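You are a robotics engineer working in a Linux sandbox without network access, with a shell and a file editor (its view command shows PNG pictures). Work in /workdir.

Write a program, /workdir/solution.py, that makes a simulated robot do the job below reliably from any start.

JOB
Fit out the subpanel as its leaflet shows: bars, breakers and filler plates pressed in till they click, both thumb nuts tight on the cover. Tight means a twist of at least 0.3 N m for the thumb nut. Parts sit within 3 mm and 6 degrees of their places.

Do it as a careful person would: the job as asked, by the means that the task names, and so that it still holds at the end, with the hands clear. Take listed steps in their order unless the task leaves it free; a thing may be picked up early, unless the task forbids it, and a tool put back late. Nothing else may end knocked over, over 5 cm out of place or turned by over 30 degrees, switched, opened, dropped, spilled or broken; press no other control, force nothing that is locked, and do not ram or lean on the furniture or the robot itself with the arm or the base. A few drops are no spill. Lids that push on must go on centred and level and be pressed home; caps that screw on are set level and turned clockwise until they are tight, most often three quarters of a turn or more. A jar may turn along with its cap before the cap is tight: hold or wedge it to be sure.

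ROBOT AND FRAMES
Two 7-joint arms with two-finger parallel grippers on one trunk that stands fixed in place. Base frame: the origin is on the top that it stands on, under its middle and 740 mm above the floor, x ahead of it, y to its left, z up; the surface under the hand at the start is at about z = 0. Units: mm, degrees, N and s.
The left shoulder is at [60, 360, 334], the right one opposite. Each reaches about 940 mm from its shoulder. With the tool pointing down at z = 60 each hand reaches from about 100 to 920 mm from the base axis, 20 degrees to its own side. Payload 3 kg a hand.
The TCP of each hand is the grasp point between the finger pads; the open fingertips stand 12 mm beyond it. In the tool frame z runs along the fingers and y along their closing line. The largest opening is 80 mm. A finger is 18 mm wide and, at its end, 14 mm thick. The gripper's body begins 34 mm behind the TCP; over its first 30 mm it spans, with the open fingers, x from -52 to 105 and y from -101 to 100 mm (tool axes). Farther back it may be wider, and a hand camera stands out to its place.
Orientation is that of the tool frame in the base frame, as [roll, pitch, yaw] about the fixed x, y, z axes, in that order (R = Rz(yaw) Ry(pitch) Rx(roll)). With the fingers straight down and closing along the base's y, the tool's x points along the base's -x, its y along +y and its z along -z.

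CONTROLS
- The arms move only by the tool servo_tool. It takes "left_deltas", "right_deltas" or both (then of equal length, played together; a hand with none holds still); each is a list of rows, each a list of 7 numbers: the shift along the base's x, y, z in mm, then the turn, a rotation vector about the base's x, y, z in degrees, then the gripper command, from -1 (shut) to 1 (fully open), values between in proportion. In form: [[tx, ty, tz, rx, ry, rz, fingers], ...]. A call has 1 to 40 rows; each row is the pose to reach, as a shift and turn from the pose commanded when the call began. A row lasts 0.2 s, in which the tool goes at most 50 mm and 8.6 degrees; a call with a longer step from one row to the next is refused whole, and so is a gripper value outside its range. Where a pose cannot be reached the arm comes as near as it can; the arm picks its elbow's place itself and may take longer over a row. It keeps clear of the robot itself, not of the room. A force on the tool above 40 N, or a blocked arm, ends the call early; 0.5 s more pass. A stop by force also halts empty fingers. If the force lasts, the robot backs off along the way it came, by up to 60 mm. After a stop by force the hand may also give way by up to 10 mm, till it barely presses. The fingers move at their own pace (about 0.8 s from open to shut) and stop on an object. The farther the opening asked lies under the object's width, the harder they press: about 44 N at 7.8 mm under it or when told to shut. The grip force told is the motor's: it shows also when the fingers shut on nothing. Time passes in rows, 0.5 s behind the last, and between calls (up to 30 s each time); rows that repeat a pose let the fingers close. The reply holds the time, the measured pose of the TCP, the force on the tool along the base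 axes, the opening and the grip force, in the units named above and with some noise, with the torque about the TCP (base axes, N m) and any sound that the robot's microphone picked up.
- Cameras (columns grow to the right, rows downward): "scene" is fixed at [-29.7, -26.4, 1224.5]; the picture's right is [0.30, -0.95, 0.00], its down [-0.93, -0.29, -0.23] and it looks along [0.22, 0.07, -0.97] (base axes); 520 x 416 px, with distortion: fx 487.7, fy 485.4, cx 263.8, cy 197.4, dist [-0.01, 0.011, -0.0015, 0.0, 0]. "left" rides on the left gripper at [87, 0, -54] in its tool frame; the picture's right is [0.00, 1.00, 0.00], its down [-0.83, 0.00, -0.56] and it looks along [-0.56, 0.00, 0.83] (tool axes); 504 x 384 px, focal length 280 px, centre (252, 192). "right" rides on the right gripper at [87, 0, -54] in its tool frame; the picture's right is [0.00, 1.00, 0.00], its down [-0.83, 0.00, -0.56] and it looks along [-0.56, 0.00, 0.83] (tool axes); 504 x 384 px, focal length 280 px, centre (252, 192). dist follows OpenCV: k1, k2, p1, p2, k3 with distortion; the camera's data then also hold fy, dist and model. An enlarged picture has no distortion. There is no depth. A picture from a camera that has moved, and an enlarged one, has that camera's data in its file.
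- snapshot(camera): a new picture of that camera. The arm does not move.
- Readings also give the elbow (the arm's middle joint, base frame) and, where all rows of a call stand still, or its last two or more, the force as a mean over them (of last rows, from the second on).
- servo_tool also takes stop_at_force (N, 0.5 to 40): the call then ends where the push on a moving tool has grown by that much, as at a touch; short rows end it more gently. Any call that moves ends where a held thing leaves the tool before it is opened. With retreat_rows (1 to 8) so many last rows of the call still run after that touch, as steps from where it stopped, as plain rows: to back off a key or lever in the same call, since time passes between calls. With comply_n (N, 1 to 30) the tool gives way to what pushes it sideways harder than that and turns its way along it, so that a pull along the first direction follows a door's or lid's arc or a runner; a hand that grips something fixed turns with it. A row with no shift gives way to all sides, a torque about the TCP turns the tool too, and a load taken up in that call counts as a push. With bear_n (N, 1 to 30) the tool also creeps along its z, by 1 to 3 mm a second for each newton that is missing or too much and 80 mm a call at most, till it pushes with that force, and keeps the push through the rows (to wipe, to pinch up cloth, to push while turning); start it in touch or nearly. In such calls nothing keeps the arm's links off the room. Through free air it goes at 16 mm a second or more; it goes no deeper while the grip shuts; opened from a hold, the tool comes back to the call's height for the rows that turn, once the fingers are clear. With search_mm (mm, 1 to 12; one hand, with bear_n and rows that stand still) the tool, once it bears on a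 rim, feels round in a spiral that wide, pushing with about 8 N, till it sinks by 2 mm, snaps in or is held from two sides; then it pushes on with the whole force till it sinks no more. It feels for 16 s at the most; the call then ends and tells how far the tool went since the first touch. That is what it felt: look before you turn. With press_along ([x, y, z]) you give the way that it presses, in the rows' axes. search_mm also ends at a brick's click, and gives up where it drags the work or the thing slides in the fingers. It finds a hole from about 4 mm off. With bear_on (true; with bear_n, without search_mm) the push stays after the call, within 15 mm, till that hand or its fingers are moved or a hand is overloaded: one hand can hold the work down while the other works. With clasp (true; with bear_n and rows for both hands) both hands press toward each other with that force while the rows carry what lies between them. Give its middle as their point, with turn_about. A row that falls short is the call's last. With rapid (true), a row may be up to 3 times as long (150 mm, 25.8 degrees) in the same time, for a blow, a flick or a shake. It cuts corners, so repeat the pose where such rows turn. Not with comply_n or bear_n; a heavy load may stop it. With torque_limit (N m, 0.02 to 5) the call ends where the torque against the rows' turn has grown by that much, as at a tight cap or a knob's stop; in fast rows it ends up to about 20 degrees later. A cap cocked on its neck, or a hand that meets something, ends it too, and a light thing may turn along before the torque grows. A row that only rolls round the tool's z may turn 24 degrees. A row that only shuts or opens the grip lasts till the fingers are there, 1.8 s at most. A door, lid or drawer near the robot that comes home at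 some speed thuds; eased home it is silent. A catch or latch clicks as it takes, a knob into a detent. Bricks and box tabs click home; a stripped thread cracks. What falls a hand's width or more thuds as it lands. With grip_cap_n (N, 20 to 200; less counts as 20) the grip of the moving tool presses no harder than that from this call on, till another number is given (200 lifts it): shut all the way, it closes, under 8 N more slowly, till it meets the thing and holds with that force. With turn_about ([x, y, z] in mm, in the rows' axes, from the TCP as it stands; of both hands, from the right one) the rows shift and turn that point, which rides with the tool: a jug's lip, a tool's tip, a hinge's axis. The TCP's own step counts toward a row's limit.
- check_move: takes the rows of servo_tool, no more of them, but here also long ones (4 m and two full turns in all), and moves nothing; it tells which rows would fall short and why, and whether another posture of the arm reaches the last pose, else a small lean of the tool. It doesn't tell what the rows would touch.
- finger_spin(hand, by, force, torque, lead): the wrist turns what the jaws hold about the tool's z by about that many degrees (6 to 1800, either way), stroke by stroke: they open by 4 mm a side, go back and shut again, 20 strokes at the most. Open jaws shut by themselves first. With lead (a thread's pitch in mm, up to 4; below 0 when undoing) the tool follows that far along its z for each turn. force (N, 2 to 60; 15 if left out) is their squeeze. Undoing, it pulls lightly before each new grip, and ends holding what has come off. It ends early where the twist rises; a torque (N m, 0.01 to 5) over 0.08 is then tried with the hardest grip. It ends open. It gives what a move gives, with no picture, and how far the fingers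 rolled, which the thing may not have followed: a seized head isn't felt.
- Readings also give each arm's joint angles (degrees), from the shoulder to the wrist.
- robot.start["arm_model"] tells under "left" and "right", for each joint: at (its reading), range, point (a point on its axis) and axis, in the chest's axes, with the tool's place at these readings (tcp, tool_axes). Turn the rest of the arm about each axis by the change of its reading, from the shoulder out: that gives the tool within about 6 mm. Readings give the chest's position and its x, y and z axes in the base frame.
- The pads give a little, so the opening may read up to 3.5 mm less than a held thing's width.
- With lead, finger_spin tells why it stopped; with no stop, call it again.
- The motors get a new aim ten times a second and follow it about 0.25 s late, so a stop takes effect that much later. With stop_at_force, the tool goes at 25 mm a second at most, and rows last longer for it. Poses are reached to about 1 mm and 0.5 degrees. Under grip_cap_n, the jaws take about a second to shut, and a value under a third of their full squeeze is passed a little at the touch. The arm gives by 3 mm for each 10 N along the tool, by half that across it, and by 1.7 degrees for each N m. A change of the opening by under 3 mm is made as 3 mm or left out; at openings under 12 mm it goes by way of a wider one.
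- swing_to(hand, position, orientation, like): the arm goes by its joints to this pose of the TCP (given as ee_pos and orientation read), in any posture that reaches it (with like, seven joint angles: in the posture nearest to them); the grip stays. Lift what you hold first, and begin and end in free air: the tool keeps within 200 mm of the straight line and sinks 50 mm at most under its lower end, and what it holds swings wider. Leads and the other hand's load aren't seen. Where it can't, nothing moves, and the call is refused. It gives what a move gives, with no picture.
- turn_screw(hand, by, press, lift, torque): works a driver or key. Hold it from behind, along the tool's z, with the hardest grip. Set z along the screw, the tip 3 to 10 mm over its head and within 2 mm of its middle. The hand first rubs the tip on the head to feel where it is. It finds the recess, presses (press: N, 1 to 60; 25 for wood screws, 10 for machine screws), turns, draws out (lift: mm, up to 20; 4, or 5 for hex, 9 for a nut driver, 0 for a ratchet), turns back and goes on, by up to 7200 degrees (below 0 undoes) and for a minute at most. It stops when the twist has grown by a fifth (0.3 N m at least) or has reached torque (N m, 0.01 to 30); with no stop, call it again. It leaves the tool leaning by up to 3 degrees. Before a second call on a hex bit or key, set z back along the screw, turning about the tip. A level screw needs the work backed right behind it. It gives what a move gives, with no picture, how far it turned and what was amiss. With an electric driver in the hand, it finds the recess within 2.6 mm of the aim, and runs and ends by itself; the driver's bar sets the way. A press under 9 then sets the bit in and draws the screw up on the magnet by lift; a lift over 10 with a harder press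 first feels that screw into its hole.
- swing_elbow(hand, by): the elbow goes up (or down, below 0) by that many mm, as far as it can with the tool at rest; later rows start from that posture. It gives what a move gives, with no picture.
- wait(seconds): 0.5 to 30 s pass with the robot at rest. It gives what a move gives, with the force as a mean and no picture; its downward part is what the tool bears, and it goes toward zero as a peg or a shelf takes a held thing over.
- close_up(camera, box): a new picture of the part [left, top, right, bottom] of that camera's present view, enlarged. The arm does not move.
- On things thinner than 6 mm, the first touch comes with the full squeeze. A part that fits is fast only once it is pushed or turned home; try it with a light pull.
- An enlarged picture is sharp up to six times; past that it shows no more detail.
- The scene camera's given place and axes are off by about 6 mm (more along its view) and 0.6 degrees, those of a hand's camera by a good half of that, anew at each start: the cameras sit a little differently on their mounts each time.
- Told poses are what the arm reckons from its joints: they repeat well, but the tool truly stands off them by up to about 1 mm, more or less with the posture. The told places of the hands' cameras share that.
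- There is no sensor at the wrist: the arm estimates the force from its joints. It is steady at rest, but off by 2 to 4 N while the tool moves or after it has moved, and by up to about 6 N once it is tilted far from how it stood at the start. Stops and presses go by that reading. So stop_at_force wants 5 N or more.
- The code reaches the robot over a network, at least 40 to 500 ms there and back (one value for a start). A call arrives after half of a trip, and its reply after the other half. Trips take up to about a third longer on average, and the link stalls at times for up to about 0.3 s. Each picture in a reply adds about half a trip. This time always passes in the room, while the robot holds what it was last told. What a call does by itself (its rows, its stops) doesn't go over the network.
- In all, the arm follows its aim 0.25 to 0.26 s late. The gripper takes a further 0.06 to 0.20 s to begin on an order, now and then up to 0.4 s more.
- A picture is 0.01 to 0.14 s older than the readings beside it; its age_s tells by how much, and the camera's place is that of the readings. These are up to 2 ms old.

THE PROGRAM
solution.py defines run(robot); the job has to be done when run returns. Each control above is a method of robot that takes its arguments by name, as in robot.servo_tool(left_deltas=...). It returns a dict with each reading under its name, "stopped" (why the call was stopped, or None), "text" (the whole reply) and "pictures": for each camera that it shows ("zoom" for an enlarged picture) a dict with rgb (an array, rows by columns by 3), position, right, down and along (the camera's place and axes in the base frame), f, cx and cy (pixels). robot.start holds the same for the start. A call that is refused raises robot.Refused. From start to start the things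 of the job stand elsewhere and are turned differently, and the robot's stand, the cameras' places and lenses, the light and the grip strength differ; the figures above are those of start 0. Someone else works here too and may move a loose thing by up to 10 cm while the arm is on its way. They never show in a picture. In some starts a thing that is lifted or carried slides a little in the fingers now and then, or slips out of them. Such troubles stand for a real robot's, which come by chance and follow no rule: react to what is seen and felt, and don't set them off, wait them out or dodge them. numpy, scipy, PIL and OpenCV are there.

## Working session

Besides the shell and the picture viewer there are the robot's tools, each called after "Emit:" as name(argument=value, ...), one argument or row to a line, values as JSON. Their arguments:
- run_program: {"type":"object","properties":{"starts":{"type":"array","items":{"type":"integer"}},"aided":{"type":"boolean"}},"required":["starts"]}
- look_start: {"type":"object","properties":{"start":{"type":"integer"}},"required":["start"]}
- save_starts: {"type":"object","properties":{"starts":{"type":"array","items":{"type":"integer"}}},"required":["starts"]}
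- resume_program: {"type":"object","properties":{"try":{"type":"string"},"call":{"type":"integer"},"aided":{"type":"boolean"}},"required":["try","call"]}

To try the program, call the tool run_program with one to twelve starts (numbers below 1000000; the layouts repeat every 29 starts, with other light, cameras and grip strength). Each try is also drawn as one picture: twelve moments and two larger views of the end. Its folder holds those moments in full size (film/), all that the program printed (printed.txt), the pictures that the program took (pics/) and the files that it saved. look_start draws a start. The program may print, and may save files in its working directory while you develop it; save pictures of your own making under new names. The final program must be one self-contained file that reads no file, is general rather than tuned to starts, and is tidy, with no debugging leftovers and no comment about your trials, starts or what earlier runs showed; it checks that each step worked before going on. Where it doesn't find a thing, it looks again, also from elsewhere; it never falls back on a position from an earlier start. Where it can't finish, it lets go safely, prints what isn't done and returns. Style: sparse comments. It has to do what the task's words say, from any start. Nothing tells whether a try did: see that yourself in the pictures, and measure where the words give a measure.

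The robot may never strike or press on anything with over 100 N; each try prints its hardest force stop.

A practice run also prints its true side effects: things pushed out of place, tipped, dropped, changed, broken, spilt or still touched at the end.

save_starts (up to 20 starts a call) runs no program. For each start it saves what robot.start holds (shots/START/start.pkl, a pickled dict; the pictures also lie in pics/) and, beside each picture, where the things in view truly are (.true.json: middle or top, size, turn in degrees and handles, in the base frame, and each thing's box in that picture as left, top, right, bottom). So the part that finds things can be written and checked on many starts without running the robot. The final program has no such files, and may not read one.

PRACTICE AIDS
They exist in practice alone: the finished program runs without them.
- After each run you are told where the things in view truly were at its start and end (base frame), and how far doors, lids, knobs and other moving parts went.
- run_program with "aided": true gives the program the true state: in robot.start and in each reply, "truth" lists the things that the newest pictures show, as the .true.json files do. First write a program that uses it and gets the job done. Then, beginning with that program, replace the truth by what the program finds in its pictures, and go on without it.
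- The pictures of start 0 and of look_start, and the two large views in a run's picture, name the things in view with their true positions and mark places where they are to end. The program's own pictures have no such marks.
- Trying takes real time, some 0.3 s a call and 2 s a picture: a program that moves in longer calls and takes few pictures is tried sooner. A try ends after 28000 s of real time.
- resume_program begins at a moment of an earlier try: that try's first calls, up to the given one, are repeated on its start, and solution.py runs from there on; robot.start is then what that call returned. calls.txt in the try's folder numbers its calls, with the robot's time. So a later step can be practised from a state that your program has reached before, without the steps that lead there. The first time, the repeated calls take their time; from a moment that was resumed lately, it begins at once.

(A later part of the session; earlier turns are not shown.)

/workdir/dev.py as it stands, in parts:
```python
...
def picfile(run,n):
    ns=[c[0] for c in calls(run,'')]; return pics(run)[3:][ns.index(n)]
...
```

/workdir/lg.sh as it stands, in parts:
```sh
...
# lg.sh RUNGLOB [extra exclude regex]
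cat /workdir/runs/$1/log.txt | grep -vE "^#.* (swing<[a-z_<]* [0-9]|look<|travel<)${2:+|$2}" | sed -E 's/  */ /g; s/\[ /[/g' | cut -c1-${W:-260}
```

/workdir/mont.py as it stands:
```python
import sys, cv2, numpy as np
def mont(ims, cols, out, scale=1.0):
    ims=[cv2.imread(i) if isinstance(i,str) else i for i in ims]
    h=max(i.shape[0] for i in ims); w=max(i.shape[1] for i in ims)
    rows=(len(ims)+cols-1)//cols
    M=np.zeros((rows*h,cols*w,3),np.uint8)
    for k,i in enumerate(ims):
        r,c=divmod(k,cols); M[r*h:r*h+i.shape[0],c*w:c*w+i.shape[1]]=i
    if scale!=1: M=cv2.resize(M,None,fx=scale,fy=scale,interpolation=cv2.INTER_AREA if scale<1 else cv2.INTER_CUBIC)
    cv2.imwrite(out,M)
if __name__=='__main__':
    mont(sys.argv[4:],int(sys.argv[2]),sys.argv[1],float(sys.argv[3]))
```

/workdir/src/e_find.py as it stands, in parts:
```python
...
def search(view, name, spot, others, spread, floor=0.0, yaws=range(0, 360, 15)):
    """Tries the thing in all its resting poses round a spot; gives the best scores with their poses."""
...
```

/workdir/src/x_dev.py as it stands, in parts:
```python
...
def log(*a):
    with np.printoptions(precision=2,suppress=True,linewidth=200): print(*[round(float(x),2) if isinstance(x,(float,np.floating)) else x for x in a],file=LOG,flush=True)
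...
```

```bash
cd /workdir; sed -i 's/s\/  \*\/ \/g;/s\/  *\/ \/g; s\/stops so far: [0-9]*, the hardest at [0-9]* N\/\/; s\/; the commanded pose is now the measured one\/\/; s\/\\(the readings are from after the stop\\)\/\/;/' lg.sh; cat lg.sh; ./lg.sh '016_start0' 'move<grip|move<pick|locate|find_large|AUDIT ok' | head -150
```

```text
#!/bin/bash
# lg.sh RUNGLOB [extra exclude regex]
cat /workdir/runs/$1/log.txt | grep -vE "^#.* (swing<[a-z_<]* [0-9]|look<|travel<)${2:+|$2}" | sed -E 's/  */ /g; s/stops so far: [0-9]*, the hardest at [0-9]* N//; s/; the commanded pose is now the measured one//; s/\(the readings are from after the stop\)//; s/\[ /[/g' | cut -c1-${W:-260}
 calibrate 2.8s [0.57 -0.86 0.6 0.16 -0.09 0.19] [324.3 200.29 0.08 -0.08 0.04 -90.05]
# 61 l swing<travel<face REFUSED swing_to was refused: it found no way there; nothing moved [-73.5, 45.4, 100.2, 116.4, -42.5, 41.1, -70.4] [-86.0, 67.3, 97.1, 165.4, -77.2, 69.8, -171.5] [-53.3, -15.0, -1.5, 125.0, -0.4, 69.8, 0.4]
# 62 l move<travel<face 97.4 [626.6 193. 367.2] F [0.6 2.3 -1.3] w 80.2 
# 63 l swing<travel<face REFUSED swing_to was refused: it found no way there; nothing moved [-75.6, 48.5, 99.8, 123.9, -47.7, 45.1, -85.3] [-86.0, 67.3, 97.1, 165.4, -77.2, 69.8, -171.5] [-53.3, -15.0, -1.5, 125.0, -0.4, 69.8, 0.4]
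# 64 l move<travel<face 99.1 [580.7 195.9 308.6] F [0.4 1.1 0.5] w 80.2 
# 65 l swing<travel<face REFUSED swing_to was refused: it found no way there; nothing moved [-77.5, 51.4, 99.3, 131.1, -52.4, 49.2, -100.4] [-86.0, 67.3, 97.1, 165.4, -77.2, 69.8, -171.5] [-53.3, -15.0, -1.5, 125.0, -0.4, 69.8, 0.4]
# 66 l move<travel<face 101.6 [530.2 199.3 257.9] F [-0.6 1.7 -1. ] w 80.2 
# 67 l swing<travel<face REFUSED swing_to was refused: it found no way there; nothing moved [-79.5, 54.0, 98.7, 138.5, -57.0, 52.7, -115.9] [-86.0, 67.3, 97.1, 165.4, -77.2, 69.8, -171.5] [-53.2, -15.0, -1.5, 125.0, -0.4, 69.8, 0.4]
# 68 l move<travel<face 103.4 [476.2 202.6 216.3] F [-0.1 1. -1.2] w 80.2 
# 69 l swing<travel<face REFUSED swing_to was refused: it found no way there; nothing moved [-81.5, 56.1, 98.4, 145.8, -61.4, 56.3, -131.4] [-86.0, 67.3, 97.1, 165.4, -77.2, 69.8, -171.5] [-53.2, -15.0, -1.5, 125.0, -0.4, 69.8, 0.4]
# 70 l move<travel<face 105.3 [419.4 206.5 181.3] F [-0.4 1.8 -1.7] w 80.2 
# 89 l swing<travel<face REFUSED swing_to was refused: it found no way there; nothing moved [-28.0, 13.6, 74.7, 132.5, -26.0, 99.3, -114.2] [-87.4, 54.4, 107.8, 170.3, -81.8, 61.6, -70.5] [-53.2, -14.9, -1.5, 125.0, -0.4, 69.8, 0.4]
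# 90 l move<travel<face 127.5 [344.5 221.1 171. ] F [-2.1 0.4 0.5] w 80.2 
# 92 l swing<travel<face REFUSED swing_to was refused: it found no way there; nothing moved [-56.9, 42.8, 103.4, 146.2, -43.2, 89.6, -92.8] [-87.4, 54.4, 107.8, 170.3, -81.8, 61.6, -70.5] [-53.2, -14.9, -1.5, 125.0, -0.4, 69.8, 0.4]
# 93 l move<travel<face 130.6 [327.8 190.4 169.8] F [-1.1 0. -0.8] w 80.2 
# 94 l swing<travel<face REFUSED swing_to was refused: it found no way there; nothing moved [-69.0, 45.9, 105.3, 155.4, -56.9, 77.7, -84.8] [-87.4, 54.4, 107.8, 170.3, -81.8, 61.6, -70.5] [-53.2, -14.9, -1.5, 125.0, -0.4, 69.8, 0.4]
# 95 l move<travel<face 132.2 [329.6 201.7 155.3] F [-2.2 1.8 -0.1] w 80.2 
# 96 l swing<travel<face REFUSED swing_to was refused: it found no way there; nothing moved [-87.4, 38.6, 114.3, 165.6, -64.3, 56.3, -80.5] [-87.4, 54.4, 107.8, 170.3, -81.8, 61.6, -70.5] [-53.2, -14.9, -1.5, 125.0, -0.4, 69.8, 0.4]
# 97 l move<travel<face 133.8 [323.2 200.9 154.6] F [1. -0.1 0.2] w 80.2 
# 98 l swing<travel<face REFUSED swing_to was refused: it found no way there; nothing moved [-104.4, 32.0, 127.3, 171.5, -65.2, 39.7, -79.2] [-87.4, 54.4, 107.8, 170.3, -81.8, 61.6, -70.5] [-53.2, -14.9, -1.5, 125.0, -0.4, 69.8, 0.4]
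# 99 l move<travel<face 134.8 [325. 202.4 160.5] F [0. -1. 0.4] w 80.2 
 calibrate 3.0s [-1.17 -0.48 -1.22 -0.02 0.13 -0.1 ] [324.9 199.73 0.1 -0.11 0.04 -89.95]
>> pick white bar [460.98 -9.31 7.41] left 9.37 24 [-38. 8.52 12. ] [0.26 -0.97 -0. ]
 gauge 0.1s 0.95 [-39.49 6.98 12.04] [0.25 -0.97 0. ]
>> hand_over 16 [0. 0. 15.92] [-0.26 -0. -0.97]
# 163 r swing<travel<hand_over REFUSED swing_to was refused: it found no way there; nothing moved [-53.0, -15.1, -1.8, 125.1, -0.4, 70.1, 0.4] [28.4, -81.7, -22.1, 162.8, -40.6, 32.6, 23.1] [45.4, 43.3, 5.7, 82.2, 11.3, 99.0, 93.5]
# 164 r move<travel<hand_over 229.5 [372.1 -686.2 449.8] F [0.2 -0.9 -0.2] w 80.2 
 gauge 0.1s 0.95 [-39.32 7.01 11.95] [0.26 -0.97 0. ]
# 173 r move<hand_over<g 243.2 [325.9 -107.5 168.1] F [-0.3 0.1 -2.4] w 35.7 
# 174 r move<hand_over<g 245.8 [343.7 -118.9 147.5] F [-0.9 0.8 -0.9] w 35.7 {'stop_at_force': 10}
# 177 l move<hand_over<g 250.2 [424.8 -125.9 198.4] F [0.1 0.6 0. ] w 37.2 
 gauge 0.3s 0.8 [6.21 -0.06 22.74] [-0.58 0. -0.81]
>> set_down [580. -380. 0.] [0. 0. 1.]
 gauge 0.4s 0.7 [9.86 -0.09 28.85] [-0.7 0. -0.72]
# 187 r move<set_down<g 275.5 [584.8 -389.1 40.8] F [0.1 -0.9 -1.1] w 14.8 
# 188 r move<set_down<g 277.0 [584.8 -388.8 38.8] F [-0.2 -0.8 0.8] w 14.8 {'stop_at_force': 7} stopped in row 4 (right hand): the force on the tool changed by as much as was asked; the commanded pose now lies on the row's line, as far along as the tool got
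# 190 r move<set_down<g 280.2 [584.5 -388.1 128.6] F [0.4 -0.7 -1.3] w 28.9 
>> pick white bar [580. -380. 12.] right 3.47 16 [0. 0. 14.] [-0. -0. -1.]
 gauge 0.1s 0.91 [-2.95 -0.2 20.8 ] [0.14 -0. -0.99]
>> seat white bar right 3.15 [0. -0.99 -0.14]
 gauge 0.7s 0.78 [-3.2 -0.35 21.89] [0.19 -0. -0.98]
 sight_panel 0.1s 0.71 [-0.59 0.42 0.06 0. -0. -0.05]
# 206 r move<seat<g 308.9 [272.7 263. 116.3] F [-0.3 0.8 -1.3] w 14.8 
# 207 r move<seat<g 312.3 [272.5 263.1 69.1] F [0.3 -0.1 -0.6] w 14.8 {'stop_at_force': 10}
 gauge 0.7s 0.54 [-8.9 -0.94 28.87] [-0.01 -0. -1. ]
 sight_panel 0.1s 0.65 [-0.55 0.63 -0.03 -0. 0. -0.14]
# 210 r move<seat<g 316.9 [273.4 257.1 73.3] F [-1.2 1.7 -0.8] w 14.8 
 off [0.06 -0.19 0.23 -0.06 -0.02 0.19]
# 211 r move<seat<g 321.3 [273.4 257.6 54.8] F [-1.3 1. -0.2] w 14.8 {'stop_at_force': 7}
 touch [0.06 0.31 -3.27 -0.06 -0.01 -0.31]
# 212 r move<seat<g 324.6 [274.4 260.2 52.5] F [-4.6 -10.8 30.1] w 14.8 {'bear_n': 30, 'press_along': [0, 0, -1]}
 press [1.06 2.91 -5.57 0.44 -0.22 -0.31]
 gauge 0.6s 0.69 [-2.38 -1.01 15.15] [-0.18 -0. -0.98]
# 214 r move<ease<seat 326.4 [274. 259.1 52.2] F [-0.9 3.7 8.8] w 14.8 
# 215 r move<ease<seat 327.2 [273.3 257.4 52.2] F [-2.2 -0.7 8. ] w 14.8 
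# 216 r move<ease<seat 328.0 [272.3 256.8 52.2] F [-1.3 -1.2 4. ] w 14.8 
 eased [-1.04 -0.49 -5.87 0.24 -0.12 -0.41]
# 218 r move<seat<g 332.4 [271.8 256. 150. ] F [-0.3 0.9 -0.2] w 23.2 
 seated [0.32 0.11 3.52 -6.08 -8.89 0.08] 0.82 [{'name': 'white neutral bar', 'centre': [272.0, 258.0, 51.0], 'size': [100.0, 16.0, 24.0], 'yaw': 90.0, 'tilt': 0, 'foot_top_z': [39.0, 63.0]}] [272.37 266.18 41.2 ]
>> pick green bar [246.54 -35.32 7.41] left 9.06 24 [-38. 8.52 12. ] [0.26 -0.97 -0. ]
 gauge 0.1s 0.89 [-39.06 7.07 12.26] [0.23 -0.97 0. ]
>> hand_over 16 [0. 0. 15.92] [-0.26 -0. -0.97]
 gauge 0.1s 0.93 [-38.85 7.35 12.19] [0.24 -0.97 0. ]
# 246 r move<hand_over<g 383.9 [326.1 -107. 167.6] F [-1.3 0.5 -1.8] w 35.7 
# 247 r move<hand_over<g 386.5 [344.7 -118.9 148. ] F [-1.1 -0.7 -0.5] w 35.7 {'stop_at_force': 10}
# 250 l move<hand_over<g 391.0 [423.9 -125.3 198. ] F [-2.7 0.7 -1.3] w 37.6 
 gauge 0.1s 0.9 [0.56 0.25 16.52] [-0.24 0. -0.97]
>> seat green bar right 2.92 [0. -0.97 -0.24]
 gauge 0.1s 0.89 [0.21 0.21 16.08] [-0.24 0. -0.97]
 sight_panel 0.5s 0.52 [-0.56 0.7 -0.16 -0. 0. -0.03]
# 260 r move<seat<g 405.3 [273.2 133.2 110.2] F [0.7 1. -1.5] w 14.8 
# 261 r move<seat<g 408.7 [273.5 133.7 63.6] F [-0.4 -1.7 -1.5] w 14.8 {'stop_at_force': 10}
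 gauge 0.1s 0.9 [1.51 0.32 17.12] [-0.24 0. -0.97]
 sight_panel 0.4s 0.53 [-1.73 1.13 -0.33 -0. 0. 0.42]
# 264 r move<seat<g 411.0 [272.8 132.3 61.3] F [-0.3 -0.8 -1.1] w 14.8 
 off [-0.56 0.09 -0.06 -0.17 0.14 -0.22]
# 265 r move<seat<g 415.2 [273.1 133. 47.7] F [0.3 2.3 -0.2] w 14.8 {'stop_at_force': 7} stopped in row 18 (right hand): the force on the tool changed by as much as was asked; the commanded pose now lies on the row's line, as far along as the tool got
 touch [-0.26 0.79 1.34 0.33 -0.34 0.06]
# 266 r move<seat<g 418.4 [273. 133.4 46.1] F [-7. -4.4 29.1] w 14.8 {'bear_n': 30, 'press_along': [0, 0, -1]} heard: snap
 press [-0.36 1.19 -0.26 0.53 -0.25 0.19]
 gauge 0.1s 0.83 [1.15 0.35 18.49] [-0.29 0. -0.96]
# 268 r move<ease<seat 419.7 [273. 133.4 46.1] F [1.1 4.4 8.7] w 14.8 
# 269 r move<ease<seat 420.6 [273. 133.4 46.1] F [0.9 2.5 2.8] w 14.8 
 eased [-0.36 1.19 -0.26 0.43 -0.25 0.09]
# 271 r move<seat<g 425.1 [272.4 131.9 144.2] F [0.9 -0.1 -1.2] w 23.2 
 seated [3.78 5.85 -3.34 3.12 -11.77 -0.39] 0.86 [{'name': 'green ground bar', 'centre': [273.0, 134.0, 42.0], 'size': [100.0, 16.0, 24.0], 'yaw': -90.0, 'tilt': 0, 'foot_top_z': [30.0, 54.0]}] [273.03 133.72 41.24]
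>> pick main breaker [452.82 -308.02 25.25] right 7.07 46 [0. 0. 59.85] [-0.71 -0. -0.71]
 gauge 0.0s 0.98 [0.88 0.26 59.61] [-0.71 0. -0.71]
>> set_down [480. -359.95 0. ] [0. 0. 1.]
 gauge 0.1s 0.98 [0.78 0.31 59.52] [-0.7 0. -0.71]
# 288 r move<set_down<g 459.5 [480.7 -361.3 71.4] F [-1.6 -1.4 -3.2] w 46.0 
# 289 r move<set_down<g 462.0 [480.1 -360.2 59.2] F [-1.3 -0.7 3.5] w 46.0 {'stop_at_force': 7}
# 291 r move<set_down<g 466.0 [479.8 -361.5 158.7] F [-0.4 -0.9 -2. ] w 59.7 
>> pick main breaker [480. -360. 34.5] right 1.21 46 [0. 0. 57.] [-0. -0. -1.]
 gauge 0.1s 0.87 [0.34 0.29 58.47] [-0. 0. -1.]
>> seat main breaker right 0.93 [0. -1. -0.]
 gauge 0.1s 0.84 [0.33 0.32 65.88] [0.02 0. -1. ]
 sight_panel 0.4s 0.62 [-1.19 0.78 -0.04 -0. -0. -0.07]
# 306 r move<seat<g 488.5 [352.8 298.9 146.6] F [0.6 0.2 -3.2] w 45.2 
# 307 r move<seat<g 491.9 [352. 298.7 98.2] F [-0.5 1.3 -2.6] w 45.2 {'stop_at_force': 10}
 gauge 0.1s 0.81 [0.34 0.33 65.89] [0.01 -0. -1. ]
 sight_panel 0.3s 0.57 [-1. 0.68 0.08 -0. 0. 0.01]
# 310 r move<seat<g 494.1 [351.7 302.4 95.5] F [0.7 1.2 -2.2] w 45.2 
 off [-0.51 0.57 -0.31 -0.01 -0.42 0.31]
# 311 r move<seat<g 498.7 [352.6 301.6 81.7] F [1.8 0.8 -2.3] w 45.2 {'stop_at_force': 7} stopped in row 18 (right hand): the force on the tool changed by as much as was asked; the commanded pose now lies on the row's line, as far along as the tool got
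 touch [0.39 -0.23 0.89 -0.22 -0.02 -0.2 ]
# 312 r move<seat<g 501.9 [353.1 302.5 79.5] F [-4.4 -15.6 27.4] w 45.2 {'bear_n': 30, 'press_along': [0, 0, -1]} heard: snap
 press [0.89 0.67 -1.31 0.08 -0.12 -0.29]
 gauge 0.1s 0.82 [-0.11 0.32 64.81] [0. -0. -1.]
# 314 r move<ease<seat 503.2 [353.1 302.4 79.5] F [4.2 6.4 7.9] w 45.2 
# 315 r move<ease<seat 504.0 [353.1 302.4 79.5] F [2.9 4.1 4.3] w 45.2 
 eased [0.89 0.57 -1.31 0.28 -0.12 -0.3 ]
# 317 r move<seat<g 508.5 [352.1 299.6 174.5] F [-0.3 0.3 -1.8] w 53.6 
 seated [0.34 -0.2 -0.26 -0.74 -0.02 -0.31] 0.72 [{'name': 'white main breaker', 'centre': [353.0, 302.0, 51.0], 'size': [50.0, 76.0, 70.0], 'yaw': -90.0, 'tilt': 0, 'foot_top_z': [16.0, 86.0]}] [351.83 302.09 49.43]
>> pick red breaker [562.94 -129.71 12.55] right 8.58 46 [4.85 0. 59.85] [-0.71 -0. -0.71]
 gauge 0.0s 0.97 [6.42 0.35 59.9 ] [-0.72 0. -0.69]
>> set_down [439.95 -80. 0. ] [0. 0. 1.]
 gauge 0.0s 0.97 [6.3 0.38 60.01] [-0.71 0. -0.7 ]
# 334 r move<set_down<g 542.0 [446.1 -79.5 71.9] F [0.9 0.7 -0.9] w 45.6 
# 335 r move<set_down<g 544.4 [446.4 -79.4 59.5] F [0.3 -0.2 2.5] w 45.6 {'stop_at_force': 7}
# 337 r move<set_down<g 547.6 [446.5 -80.5 159.4] F [1.7 -1.4 -0.2] w 59.7 
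>> pick red breaker [440. -80. 34.5] right 2.5 46 [0. 0. 57.] [-0. -0. -1.]
SETBACK the red breaker is not where it was
>> pick red breaker [111.35 34.39 12.55] right 16.52 58 [19.39 13.21 29. ] [-0.87 0.5 -0. ]
SETBACK the red breaker was missed
>> pick red breaker [109.89 35.52 12.55] right 16.86 44 [16.5 -34. 22. ] [-1. -0. -0.]
SETBACK the red breaker is not where it was
SETBACK no pick
SETBACK no pick
SETBACK no pick
>> pick blue breaker [145.31 168.4 34.5 ] right 1.57 46 [0. 0. 57.] [-0. -0. -1.]
 gauge 0.1s 0.9 [0.08 -0.27 57.79] [-0. -0. -1.]
>> seat blue breaker right 1.06 [-0. 1. 0.]
 gauge 0.3s 0.89 [0.69 -0.17 66.64] [-0. -0. -1.]
 sight_panel 0.5s 0.57 [-0.67 0.41 0.01 0. 0. -0.06]
# 373 r move<seat<g 607.6 [352.2 234.6 146.8] F [1.6 0. -1.1] w 45.2 
# 374 r move<seat<g 611.1 [353.5 234.5 99.4] F [0.3 0.6 -2.6] w 45.2 {'stop_at_force': 10}
 gauge 0.1s 0.91 [1.29 -0.15 66.63] [-0.01 -0. -1. ]
 sight_panel 0.5s 0.6 [-0.45 0.37 0.14 -0. 0. -0.11]
# 377 r move<seat<g 613.4 [352.6 236. 96.4] F [1.7 0.6 -3.7] w 45.2 
 off [-0.26 -0.64 -0.25 -0.05 -0.22 -0.07]
# 378 r move<seat<g 617.3 [353. 236.4 82.6] F [0.6 -0.1 -1.1] w 45.2 {'stop_at_force': 7} stopped in row 16 (right hand): the force on the tool changed by as much as was asked; the commanded pose now lies on the row's line, as far along as the tool got
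 touch [0.14 -0.24 0.95 -0.15 -0.22 -0.07]
# 379 r move<seat<g 620.5 [352.9 237.3 79.9] F [-5.2 -13.6 28.5] w 45.2 {'bear_n': 30, 'press_along': [0, 0, -1]} heard: snap
 press [0.04 0.66 -1.75 -0.05 -0.22 0.03]
 gauge 0.1s 0.84 [1.03 -0.14 65.1 ] [-0.03 -0. -1. ]
# 381 r move<ease<seat 621.8 [352.9 236.9 79.9] F [2.1 3.8 8.6] w 45.2 
# 382 r move<ease<seat 622.6 [352.9 236.9 79.9] F [1.2 5. 3.3] w 45.2 
 eased [0.04 0.26 -1.75 0.25 -0.22 0.03]
# 384 r move<seat<g 627.1 [352.2 235.3 176. ] F [0.2 -0.2 -0.8] w 53.2 
```

```bash
cd /workdir && X='move<grip|move<pick<g [^a-z]*F[^a-z]*w [0-9.]* *(\{.stop_at_force.: 10\})? *(stops so far: [0-9]*, the hardest at [0-9]* N)?$|find_large|AUDIT ok|sight_panel|ease|move<seat|move<set_down|move<hand_over|  off|REFUSED|move<travel'; W=170 ./lg.sh '016_start0' "$X" | sed -n '/pick red breaker \[440/,$p' | head -120
```

```text
>> pick red breaker [440. -80. 34.5] right 2.5 46 [0. 0. 57.] [-0. -0. -1.]
 locate 0.5s ['red breaker'] [440. -80. 34.5] -> None
SETBACK the red breaker is not where it was
>> pick red breaker [111.35 34.39 12.55] right 16.52 58 [19.39 13.21 29. ] [-0.87 0.5 -0. ]
 locate 0.5s ['red breaker'] [111.35 34.39 12.55] -> red breaker [109.89 35.52 12.55] z [0.16 -0.99 0. ] x [0. 0. 1.] 0.69
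SETBACK the red breaker was missed
>> pick red breaker [109.89 35.52 12.55] right 16.86 44 [16.5 -34. 22. ] [-1. -0. -0.]
 locate 0.5s ['red breaker'] [109.89 35.52 12.55] -> None
SETBACK the red breaker is not where it was
SETBACK no pick
SETBACK no pick
SETBACK no pick
>> pick blue breaker [145.31 168.4 34.5 ] right 1.57 46 [0. 0. 57.] [-0. -0. -1.]
 locate 0.8s ['blue breaker'] [145.31 168.4 34.5 ] -> blue breaker [144.64 169.27 34.5 ] z [0. -0. 1.] x [-0.92 0.39 0. ] 0.51
 gauge 0.1s 0.9 [0.08 -0.27 57.79] [-0. -0. -1.]
>> seat blue breaker right 1.06 [-0. 1. 0.]
 gauge 0.3s 0.89 [0.69 -0.17 66.64] [-0. -0. -1.]
 gauge 0.1s 0.91 [1.29 -0.15 66.63] [-0.01 -0. -1. ]
 touch [0.14 -0.24 0.95 -0.15 -0.22 -0.07]
 press [0.04 0.66 -1.75 -0.05 -0.22 0.03]
 gauge 0.1s 0.84 [1.03 -0.14 65.1 ] [-0.03 -0. -1. ]
 seated [-0.51 -1.01 -0.78 -0.74 0.11 -0.32] 0.77 [{'name': 'blue breaker', 'centre': [353.0, 238.0, 51.0], 'size': [25.0, 76.0, 70.0], 'yaw': -90.0, 'tilt': 0, 'foot_top
>> pick blue breaker [314.53 -133.38 12.55] right 8.27 46 [4.85 0. 59.85] [-0.71 -0. -0.71]
 locate 0.5s ['blue breaker'] [314.53 -133.38 12.55] -> blue breaker [314.55 -134.34 12.55] z [0.19 0.98 0. ] x [-0. -0. 1.] 0.91
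 gauge 0.0s 0.97 [6.49 -0.01 60.6 ] [-0.71 -0. -0.71]
>> set_down [399.96 -79.97 0. ] [0. 0. 1.]
 gauge 0.1s 0.96 [6.2 0.07 60.71] [-0.7 -0.01 -0.71]
>> pick blue breaker [400. -80. 34.5] right 2.3 46 [0. 0. 57.] [-0. -0. -1.]
 locate 0.5s ['blue breaker'] [400. -80. 34.5] -> None
SETBACK the blue breaker is not where it was
>> pick blue breaker [121.96 -75.28 12.55] left 13.39 58 [4.89 13.21 29. ] [-0.87 0.5 -0. ]
 locate 0.5s ['blue breaker'] [121.96 -75.28 12.55] -> blue breaker [123.18 -76.53 12.55] z [-0.75 -0.66 0. ] x [-0. 0. 1.] 0.51
 gauge 0.0s 0.98 [5.39 11.06 29.22] [-0.86 0.5 -0. ]
>> set_down [329.88 -62.75 12.5 ] [-0.87 -0.5 0. ]
 gauge 0.1s 0.98 [4.95 11.12 29.23] [-0.87 0.49 -0. ]
>> pick blue breaker [300. -80. 12.55] left 8.55 46 [4.85 0. 59.85] [-0.71 -0. -0.71]
 locate 0.6s ['blue breaker'] [300. -80. 12.55] -> blue breaker [299.95 -82.02 12.55] z [-0.87 -0.5 0. ] x [0. 0. 1.] 0.88
 gauge 0.0s 0.93 [5.36 -0.33 60.61] [-0.7 -0. -0.71]
>> set_down [399.95 -80. 0. ] [0. 0. 1.]
 gauge 0.0s 0.96 [5.73 -0.28 60.74] [-0.71 -0.01 -0.71]
>> pick blue breaker [400. -80. 34.5] right 2.33 46 [0. 0. 57.] [-0. -0. -1.]
 locate 0.5s ['blue breaker'] [400. -80. 34.5] -> None
SETBACK the blue breaker is not where it was
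>> pick yellow breaker [562.86 4.03 12.55] right 12.12 44 [2. -34. 22.] [-1. -0. -0.]
 locate 0.6s ['yellow breaker'] [562.86 4.03 12.55] -> yellow breaker [563.73 3.83 12.55] z [0.22 0.97 -0. ] x [-0. 0. 1.] 0.79
 gauge 0.1s 0.92 [2.43 -34.56 22.1 ] [-1. -0. -0.]
>> set_down [365.5 -80. 12.5] [1. -0. 0.]
 gauge 0.1s 0.91 [2.87 -34.39 22.33] [-1. 0.01 0. ]
>> pick yellow breaker [400. -80. 12.55] right 6.85 46 [4.85 0. 59.85] [-0.71 -0. -0.71]
 locate 0.5s ['yellow breaker'] [400. -80. 12.55] -> yellow breaker [396.36 -76.28 12.55] z [1. -0.07 0. ] x [-0. 0. 1.] 0.88
# 479 r move<pick<g 802.6 [422.2 -77.9 58.6] F [1.5 0.4 1.1] w 61.9  stopped in row 5 (right hand): the force on the tool passed its limit at 40 N 
SETBACK the yellow breaker was missed
>> pick yellow breaker [396.36 -76.28 12.55] right 6.85 46 [4.85 0. 59.85] [-0.71 -0. -0.71]
# 481 r move<hover<pick 805.9 [421.8 -78.3 116.3] F [0.7 -1.5 -1.5] w 61.9 
 locate 0.5s ['yellow breaker'] [396.36 -76.28 12.55] -> yellow breaker [396.37 -76.2 12.55] z [1. -0.07 0. ] x [-0. 0. 1.] 0.87
# 486 r move<pick<g 812.1 [423.4 -75.3 57.1] F [1.3 -1.4 3.7] w 61.9 {'stop_at_force': 10}  stopped in row 3 (right hand): the force on the tool passed its limit at 46 N 
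SETBACK the yellow breaker was missed
>> pick yellow breaker [396.37 -76.2 12.55] right 6.85 46 [4.85 0. 59.85] [-0.71 -0. -0.71]
# 488 r move<hover<pick 815.5 [421.6 -77.1 116.9] F [1.6 -1. -1.7] w 61.9 
 locate 0.6s ['yellow breaker'] [396.37 -76.2 12.55] -> yellow breaker [396.19 -76.2 12.55] z [1. -0.07 0. ] x [-0. 0. 1.] 0.88
# 493 r move<pick<g 821.5 [422.7 -75.7 57.1] F [1.6 -0.2 2.9] w 61.9 {'stop_at_force': 10}  stopped in row 3 (right hand): the force on the tool passed its limit at 48 N 
SETBACK the yellow breaker was missed
>> pick yellow breaker [396.19 -76.2 12.55] right 6.85 46 [4.85 0. 59.85] [-0.71 -0. -0.71]
# 495 r move<hover<pick 824.9 [421.3 -78. 117.1] F [1.4 -0.1 -1.1] w 61.9 
 locate 0.5s ['yellow breaker'] [396.19 -76.2 12.55] -> yellow breaker [396.45 -76.2 12.55] z [1. -0.07 0. ] x [-0. 0. 1.] 0.88
# 500 r move<pick<g 831.0 [423.5 -76.3 57.4] F [1.5 -0.9 2.6] w 61.9 {'stop_at_force': 10}  stopped in row 2 (right hand): the force on the tool passed its limit at 44 N 
SETBACK the yellow breaker was missed
>> pick yellow breaker [396.45 -76.2 12.55] right 6.85 46 [4.85 0. 59.85] [-0.71 -0. -0.71]
# 502 r move<hover<pick 834.3 [421.3 -77.6 117. ] F [1.4 -0.4 -0.2] w 61.9 
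 locate 0.5s ['yellow breaker'] [396.45 -76.2 12.55] -> yellow breaker [396.18 -76.12 12.55] z [1. -0.07 0. ] x [-0. 0. 1.] 0.88
# 507 r move<pick<g 840.4 [423.2 -76.3 57.2] F [0.5 -1. 3.4] w 61.9 {'stop_at_force': 10}  stopped in row 3 (right hand): the force on the tool passed its limit at 47 N 
SETBACK the yellow breaker was missed
>> pick yellow breaker [396.18 -76.12 12.55] right 6.85 46 [4.85 0. 59.85] [-0.71 -0. -0.71]
# 509 r move<hover<pick 843.9 [421.6 -78. 117.2] F [-0.1 -0.7 0.3] w 61.9 
 locate 0.6s ['yellow breaker'] [396.18 -76.12 12.55] -> yellow breaker [396.14 -76.4 12.55] z [1. -0.07 0. ] x [-0. 0. 1.] 0.87
# 514 r move<pick<g 850.0 [423. -76.3 57.4] F [2.1 -0.7 3.2] w 61.9 {'stop_at_force': 10}  stopped in row 3 (right hand): the force on the tool passed its limit at 48 N 
SETBACK the yellow breaker was missed
SETBACK no pick
SETBACK no pick
SETBACK no pick
SETBACK no pick
SETBACK no pick
SETBACK no pick
SETBACK no pick
SETBACK no pick
SETBACK no pick
SETBACK no pick
SETBACK no pick
SETBACK no pick
SETBACK no pick
SETBACK no pick
SETBACK no pick
SETBACK no pick
>> pick cover [276.74 601.17 22.45] left 2.61 14 [0. -21. 17.] [-0. -0. -1.]
 locate 0.4s ['cover'] [276.74 601.17 22.45] -> None
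SETBACK the cover is not where it was
SETBACK no pick
SETBACK no pick
SETBACK no pick
SETBACK no pick
SETBACK no pick
SETBACK no pick
SETBACK no pick
>> pick thumb nut [459.94 165.61 9. ] right 2.23 26.6 [0. 0. 19.] [-0. -0. -1.]
 locate 0.4s ['thumb nut'] [459.94 165.61 9. ] -> None
SETBACK the thumb nut is not where it was
>> pick thumb nut [215.67 133.49 9. ] right 8.69 26.6 [-3.79 0. 21.89] [0.5 -0. -0.87]
 locate 0.4s ['thumb nut'] [215.67 133.49 9. ] -> thumb nut [215.25 134.39 9. ] z [-0. 0. 1.] x [0.99 -0.16 0. ] 0.66
 gauge 0.2s 0.68 [2.62 0.04 28.66] [0.35 0. -0.94]
>> set_down [540. -120. 0.] [0. 0. 1.]
 gauge 0.1s 0.73 [7.4 0.07 26.24] [0.09 0. -1. ]
>> pick thumb nut [540. -120. 9.] right 1.63 26.6 [0. 0. 19.] [-0. -0. -1.]
 locate 0.1s ['thumb nut'] [540. -120. 9.] -> None
SETBACK the thumb nut is not where it was
SETBACK no pick
SETBACK no pick
SETBACK no pick
SETBACK no pick
SETBACK no pick
SETBACK no pick
```

View /workdir/runs/016_start0/film.png

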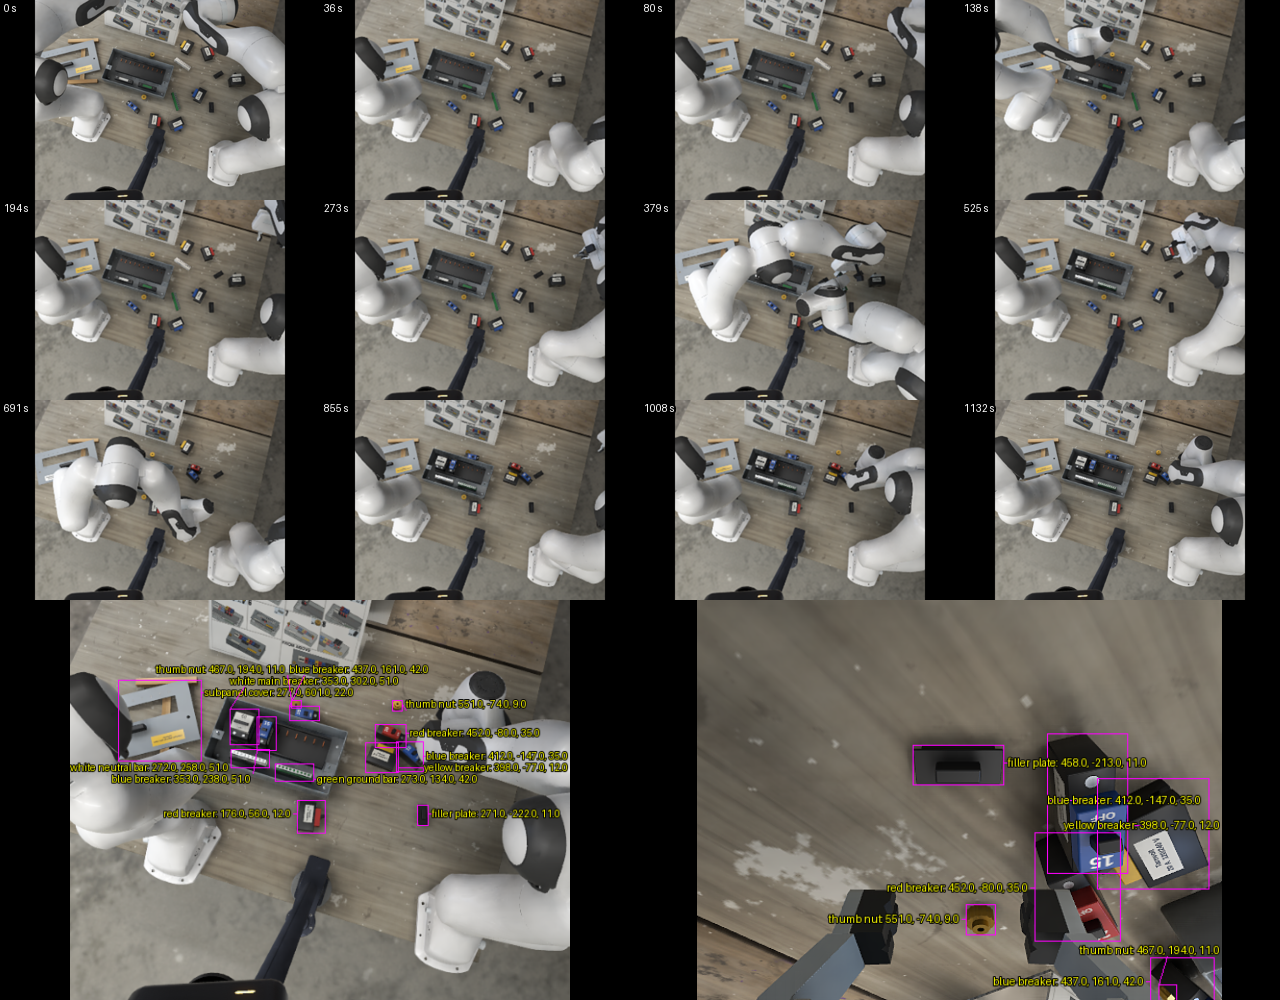

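```bash
cd /workdir && export OMP_NUM_THREADS=1; cat >> dev.py <<'E'
def after(run,pat,cpat='close_up|snapshot'):
    """(call number, hand, line) of the last picture before each log line that matches"""
    out=[];last=None
    for l in open(run+'/log.txt'):
        if l.startswith('#') and re.search(cpat,l): last=(int(l.split()[1]),l.split()[2])
        if re.search(pat,l) and last: out.append((*last,' '.join(l.split())))
    return out
E
python3 - <<'E'
from dev import *
fs=[]
for r in ('0','1','4'):
    run='runs/016_start'+r
    for n,h,l in after(run,'not where it was'): print(r,n,h,l); fs.append(picfile(run,n))
os.system('python3 mont.py tmp/a.png 5 0.55 '+' '.join(fs))
E
grep -h "AUDIT [BM]" runs/016*/log.txt
```

```text
0 341 r SETBACK the red breaker is not where it was
0 356 r SETBACK the red breaker is not where it was
0 408 r SETBACK the blue breaker is not where it was
0 455 r SETBACK the blue breaker is not where it was
0 523 l SETBACK the cover is not where it was
0 531 r SETBACK the thumb nut is not where it was
0 552 r SETBACK the thumb nut is not where it was
1 243 r SETBACK the red breaker is not where it was
1 279 r SETBACK the blue breaker is not where it was
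1 507 r SETBACK the red breaker is not where it was
1 561 r SETBACK the blue breaker is not where it was
1 567 l SETBACK the cover is not where it was
1 672 l SETBACK the thumb nut is not where it was
1 687 l SETBACK the thumb nut is not where it was
4 166 r SETBACK the main breaker is not where it was
4 193 r SETBACK the red breaker is not where it was
4 207 r SETBACK the red breaker is not where it was
4 229 r SETBACK the blue breaker is not where it was
4 251 r SETBACK the blue breaker is not where it was
4 304 r SETBACK the blue breaker is not where it was
4 359 r SETBACK the yellow breaker is not where it was
4 365 l SETBACK the cover is not where it was
4 531 r SETBACK the filler plate is not where it was
AUDIT BAD rest [674.13 188.83   9.  ] 489.01 0.0 0 1.0
AUDIT BAD red breaker [534.32  22.18  12.45] 2.69 90.0 90 0.51
AUDIT BAD thumb nut [367.7  495.38  13.2 ] 198.28 90.0 0 0.36
AUDIT BAD thumb nut [179.51 460.68  13.2 ] 323.0 90.0 0 0.32
AUDIT BAD filler plate [200.34  80.09  11.  ] 130.82 0.0 0 0.38
AUDIT BAD filler plate [ 271.45 -320.57   11.  ] 311.72 0.0 0 0.32
AUDIT MISSED ('thumb nut', (474.0, 328.0, 9.0))
AUDIT BAD blue breaker [ 537.48 -207.19   12.55] 2.65 90.0 90 0.66
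```

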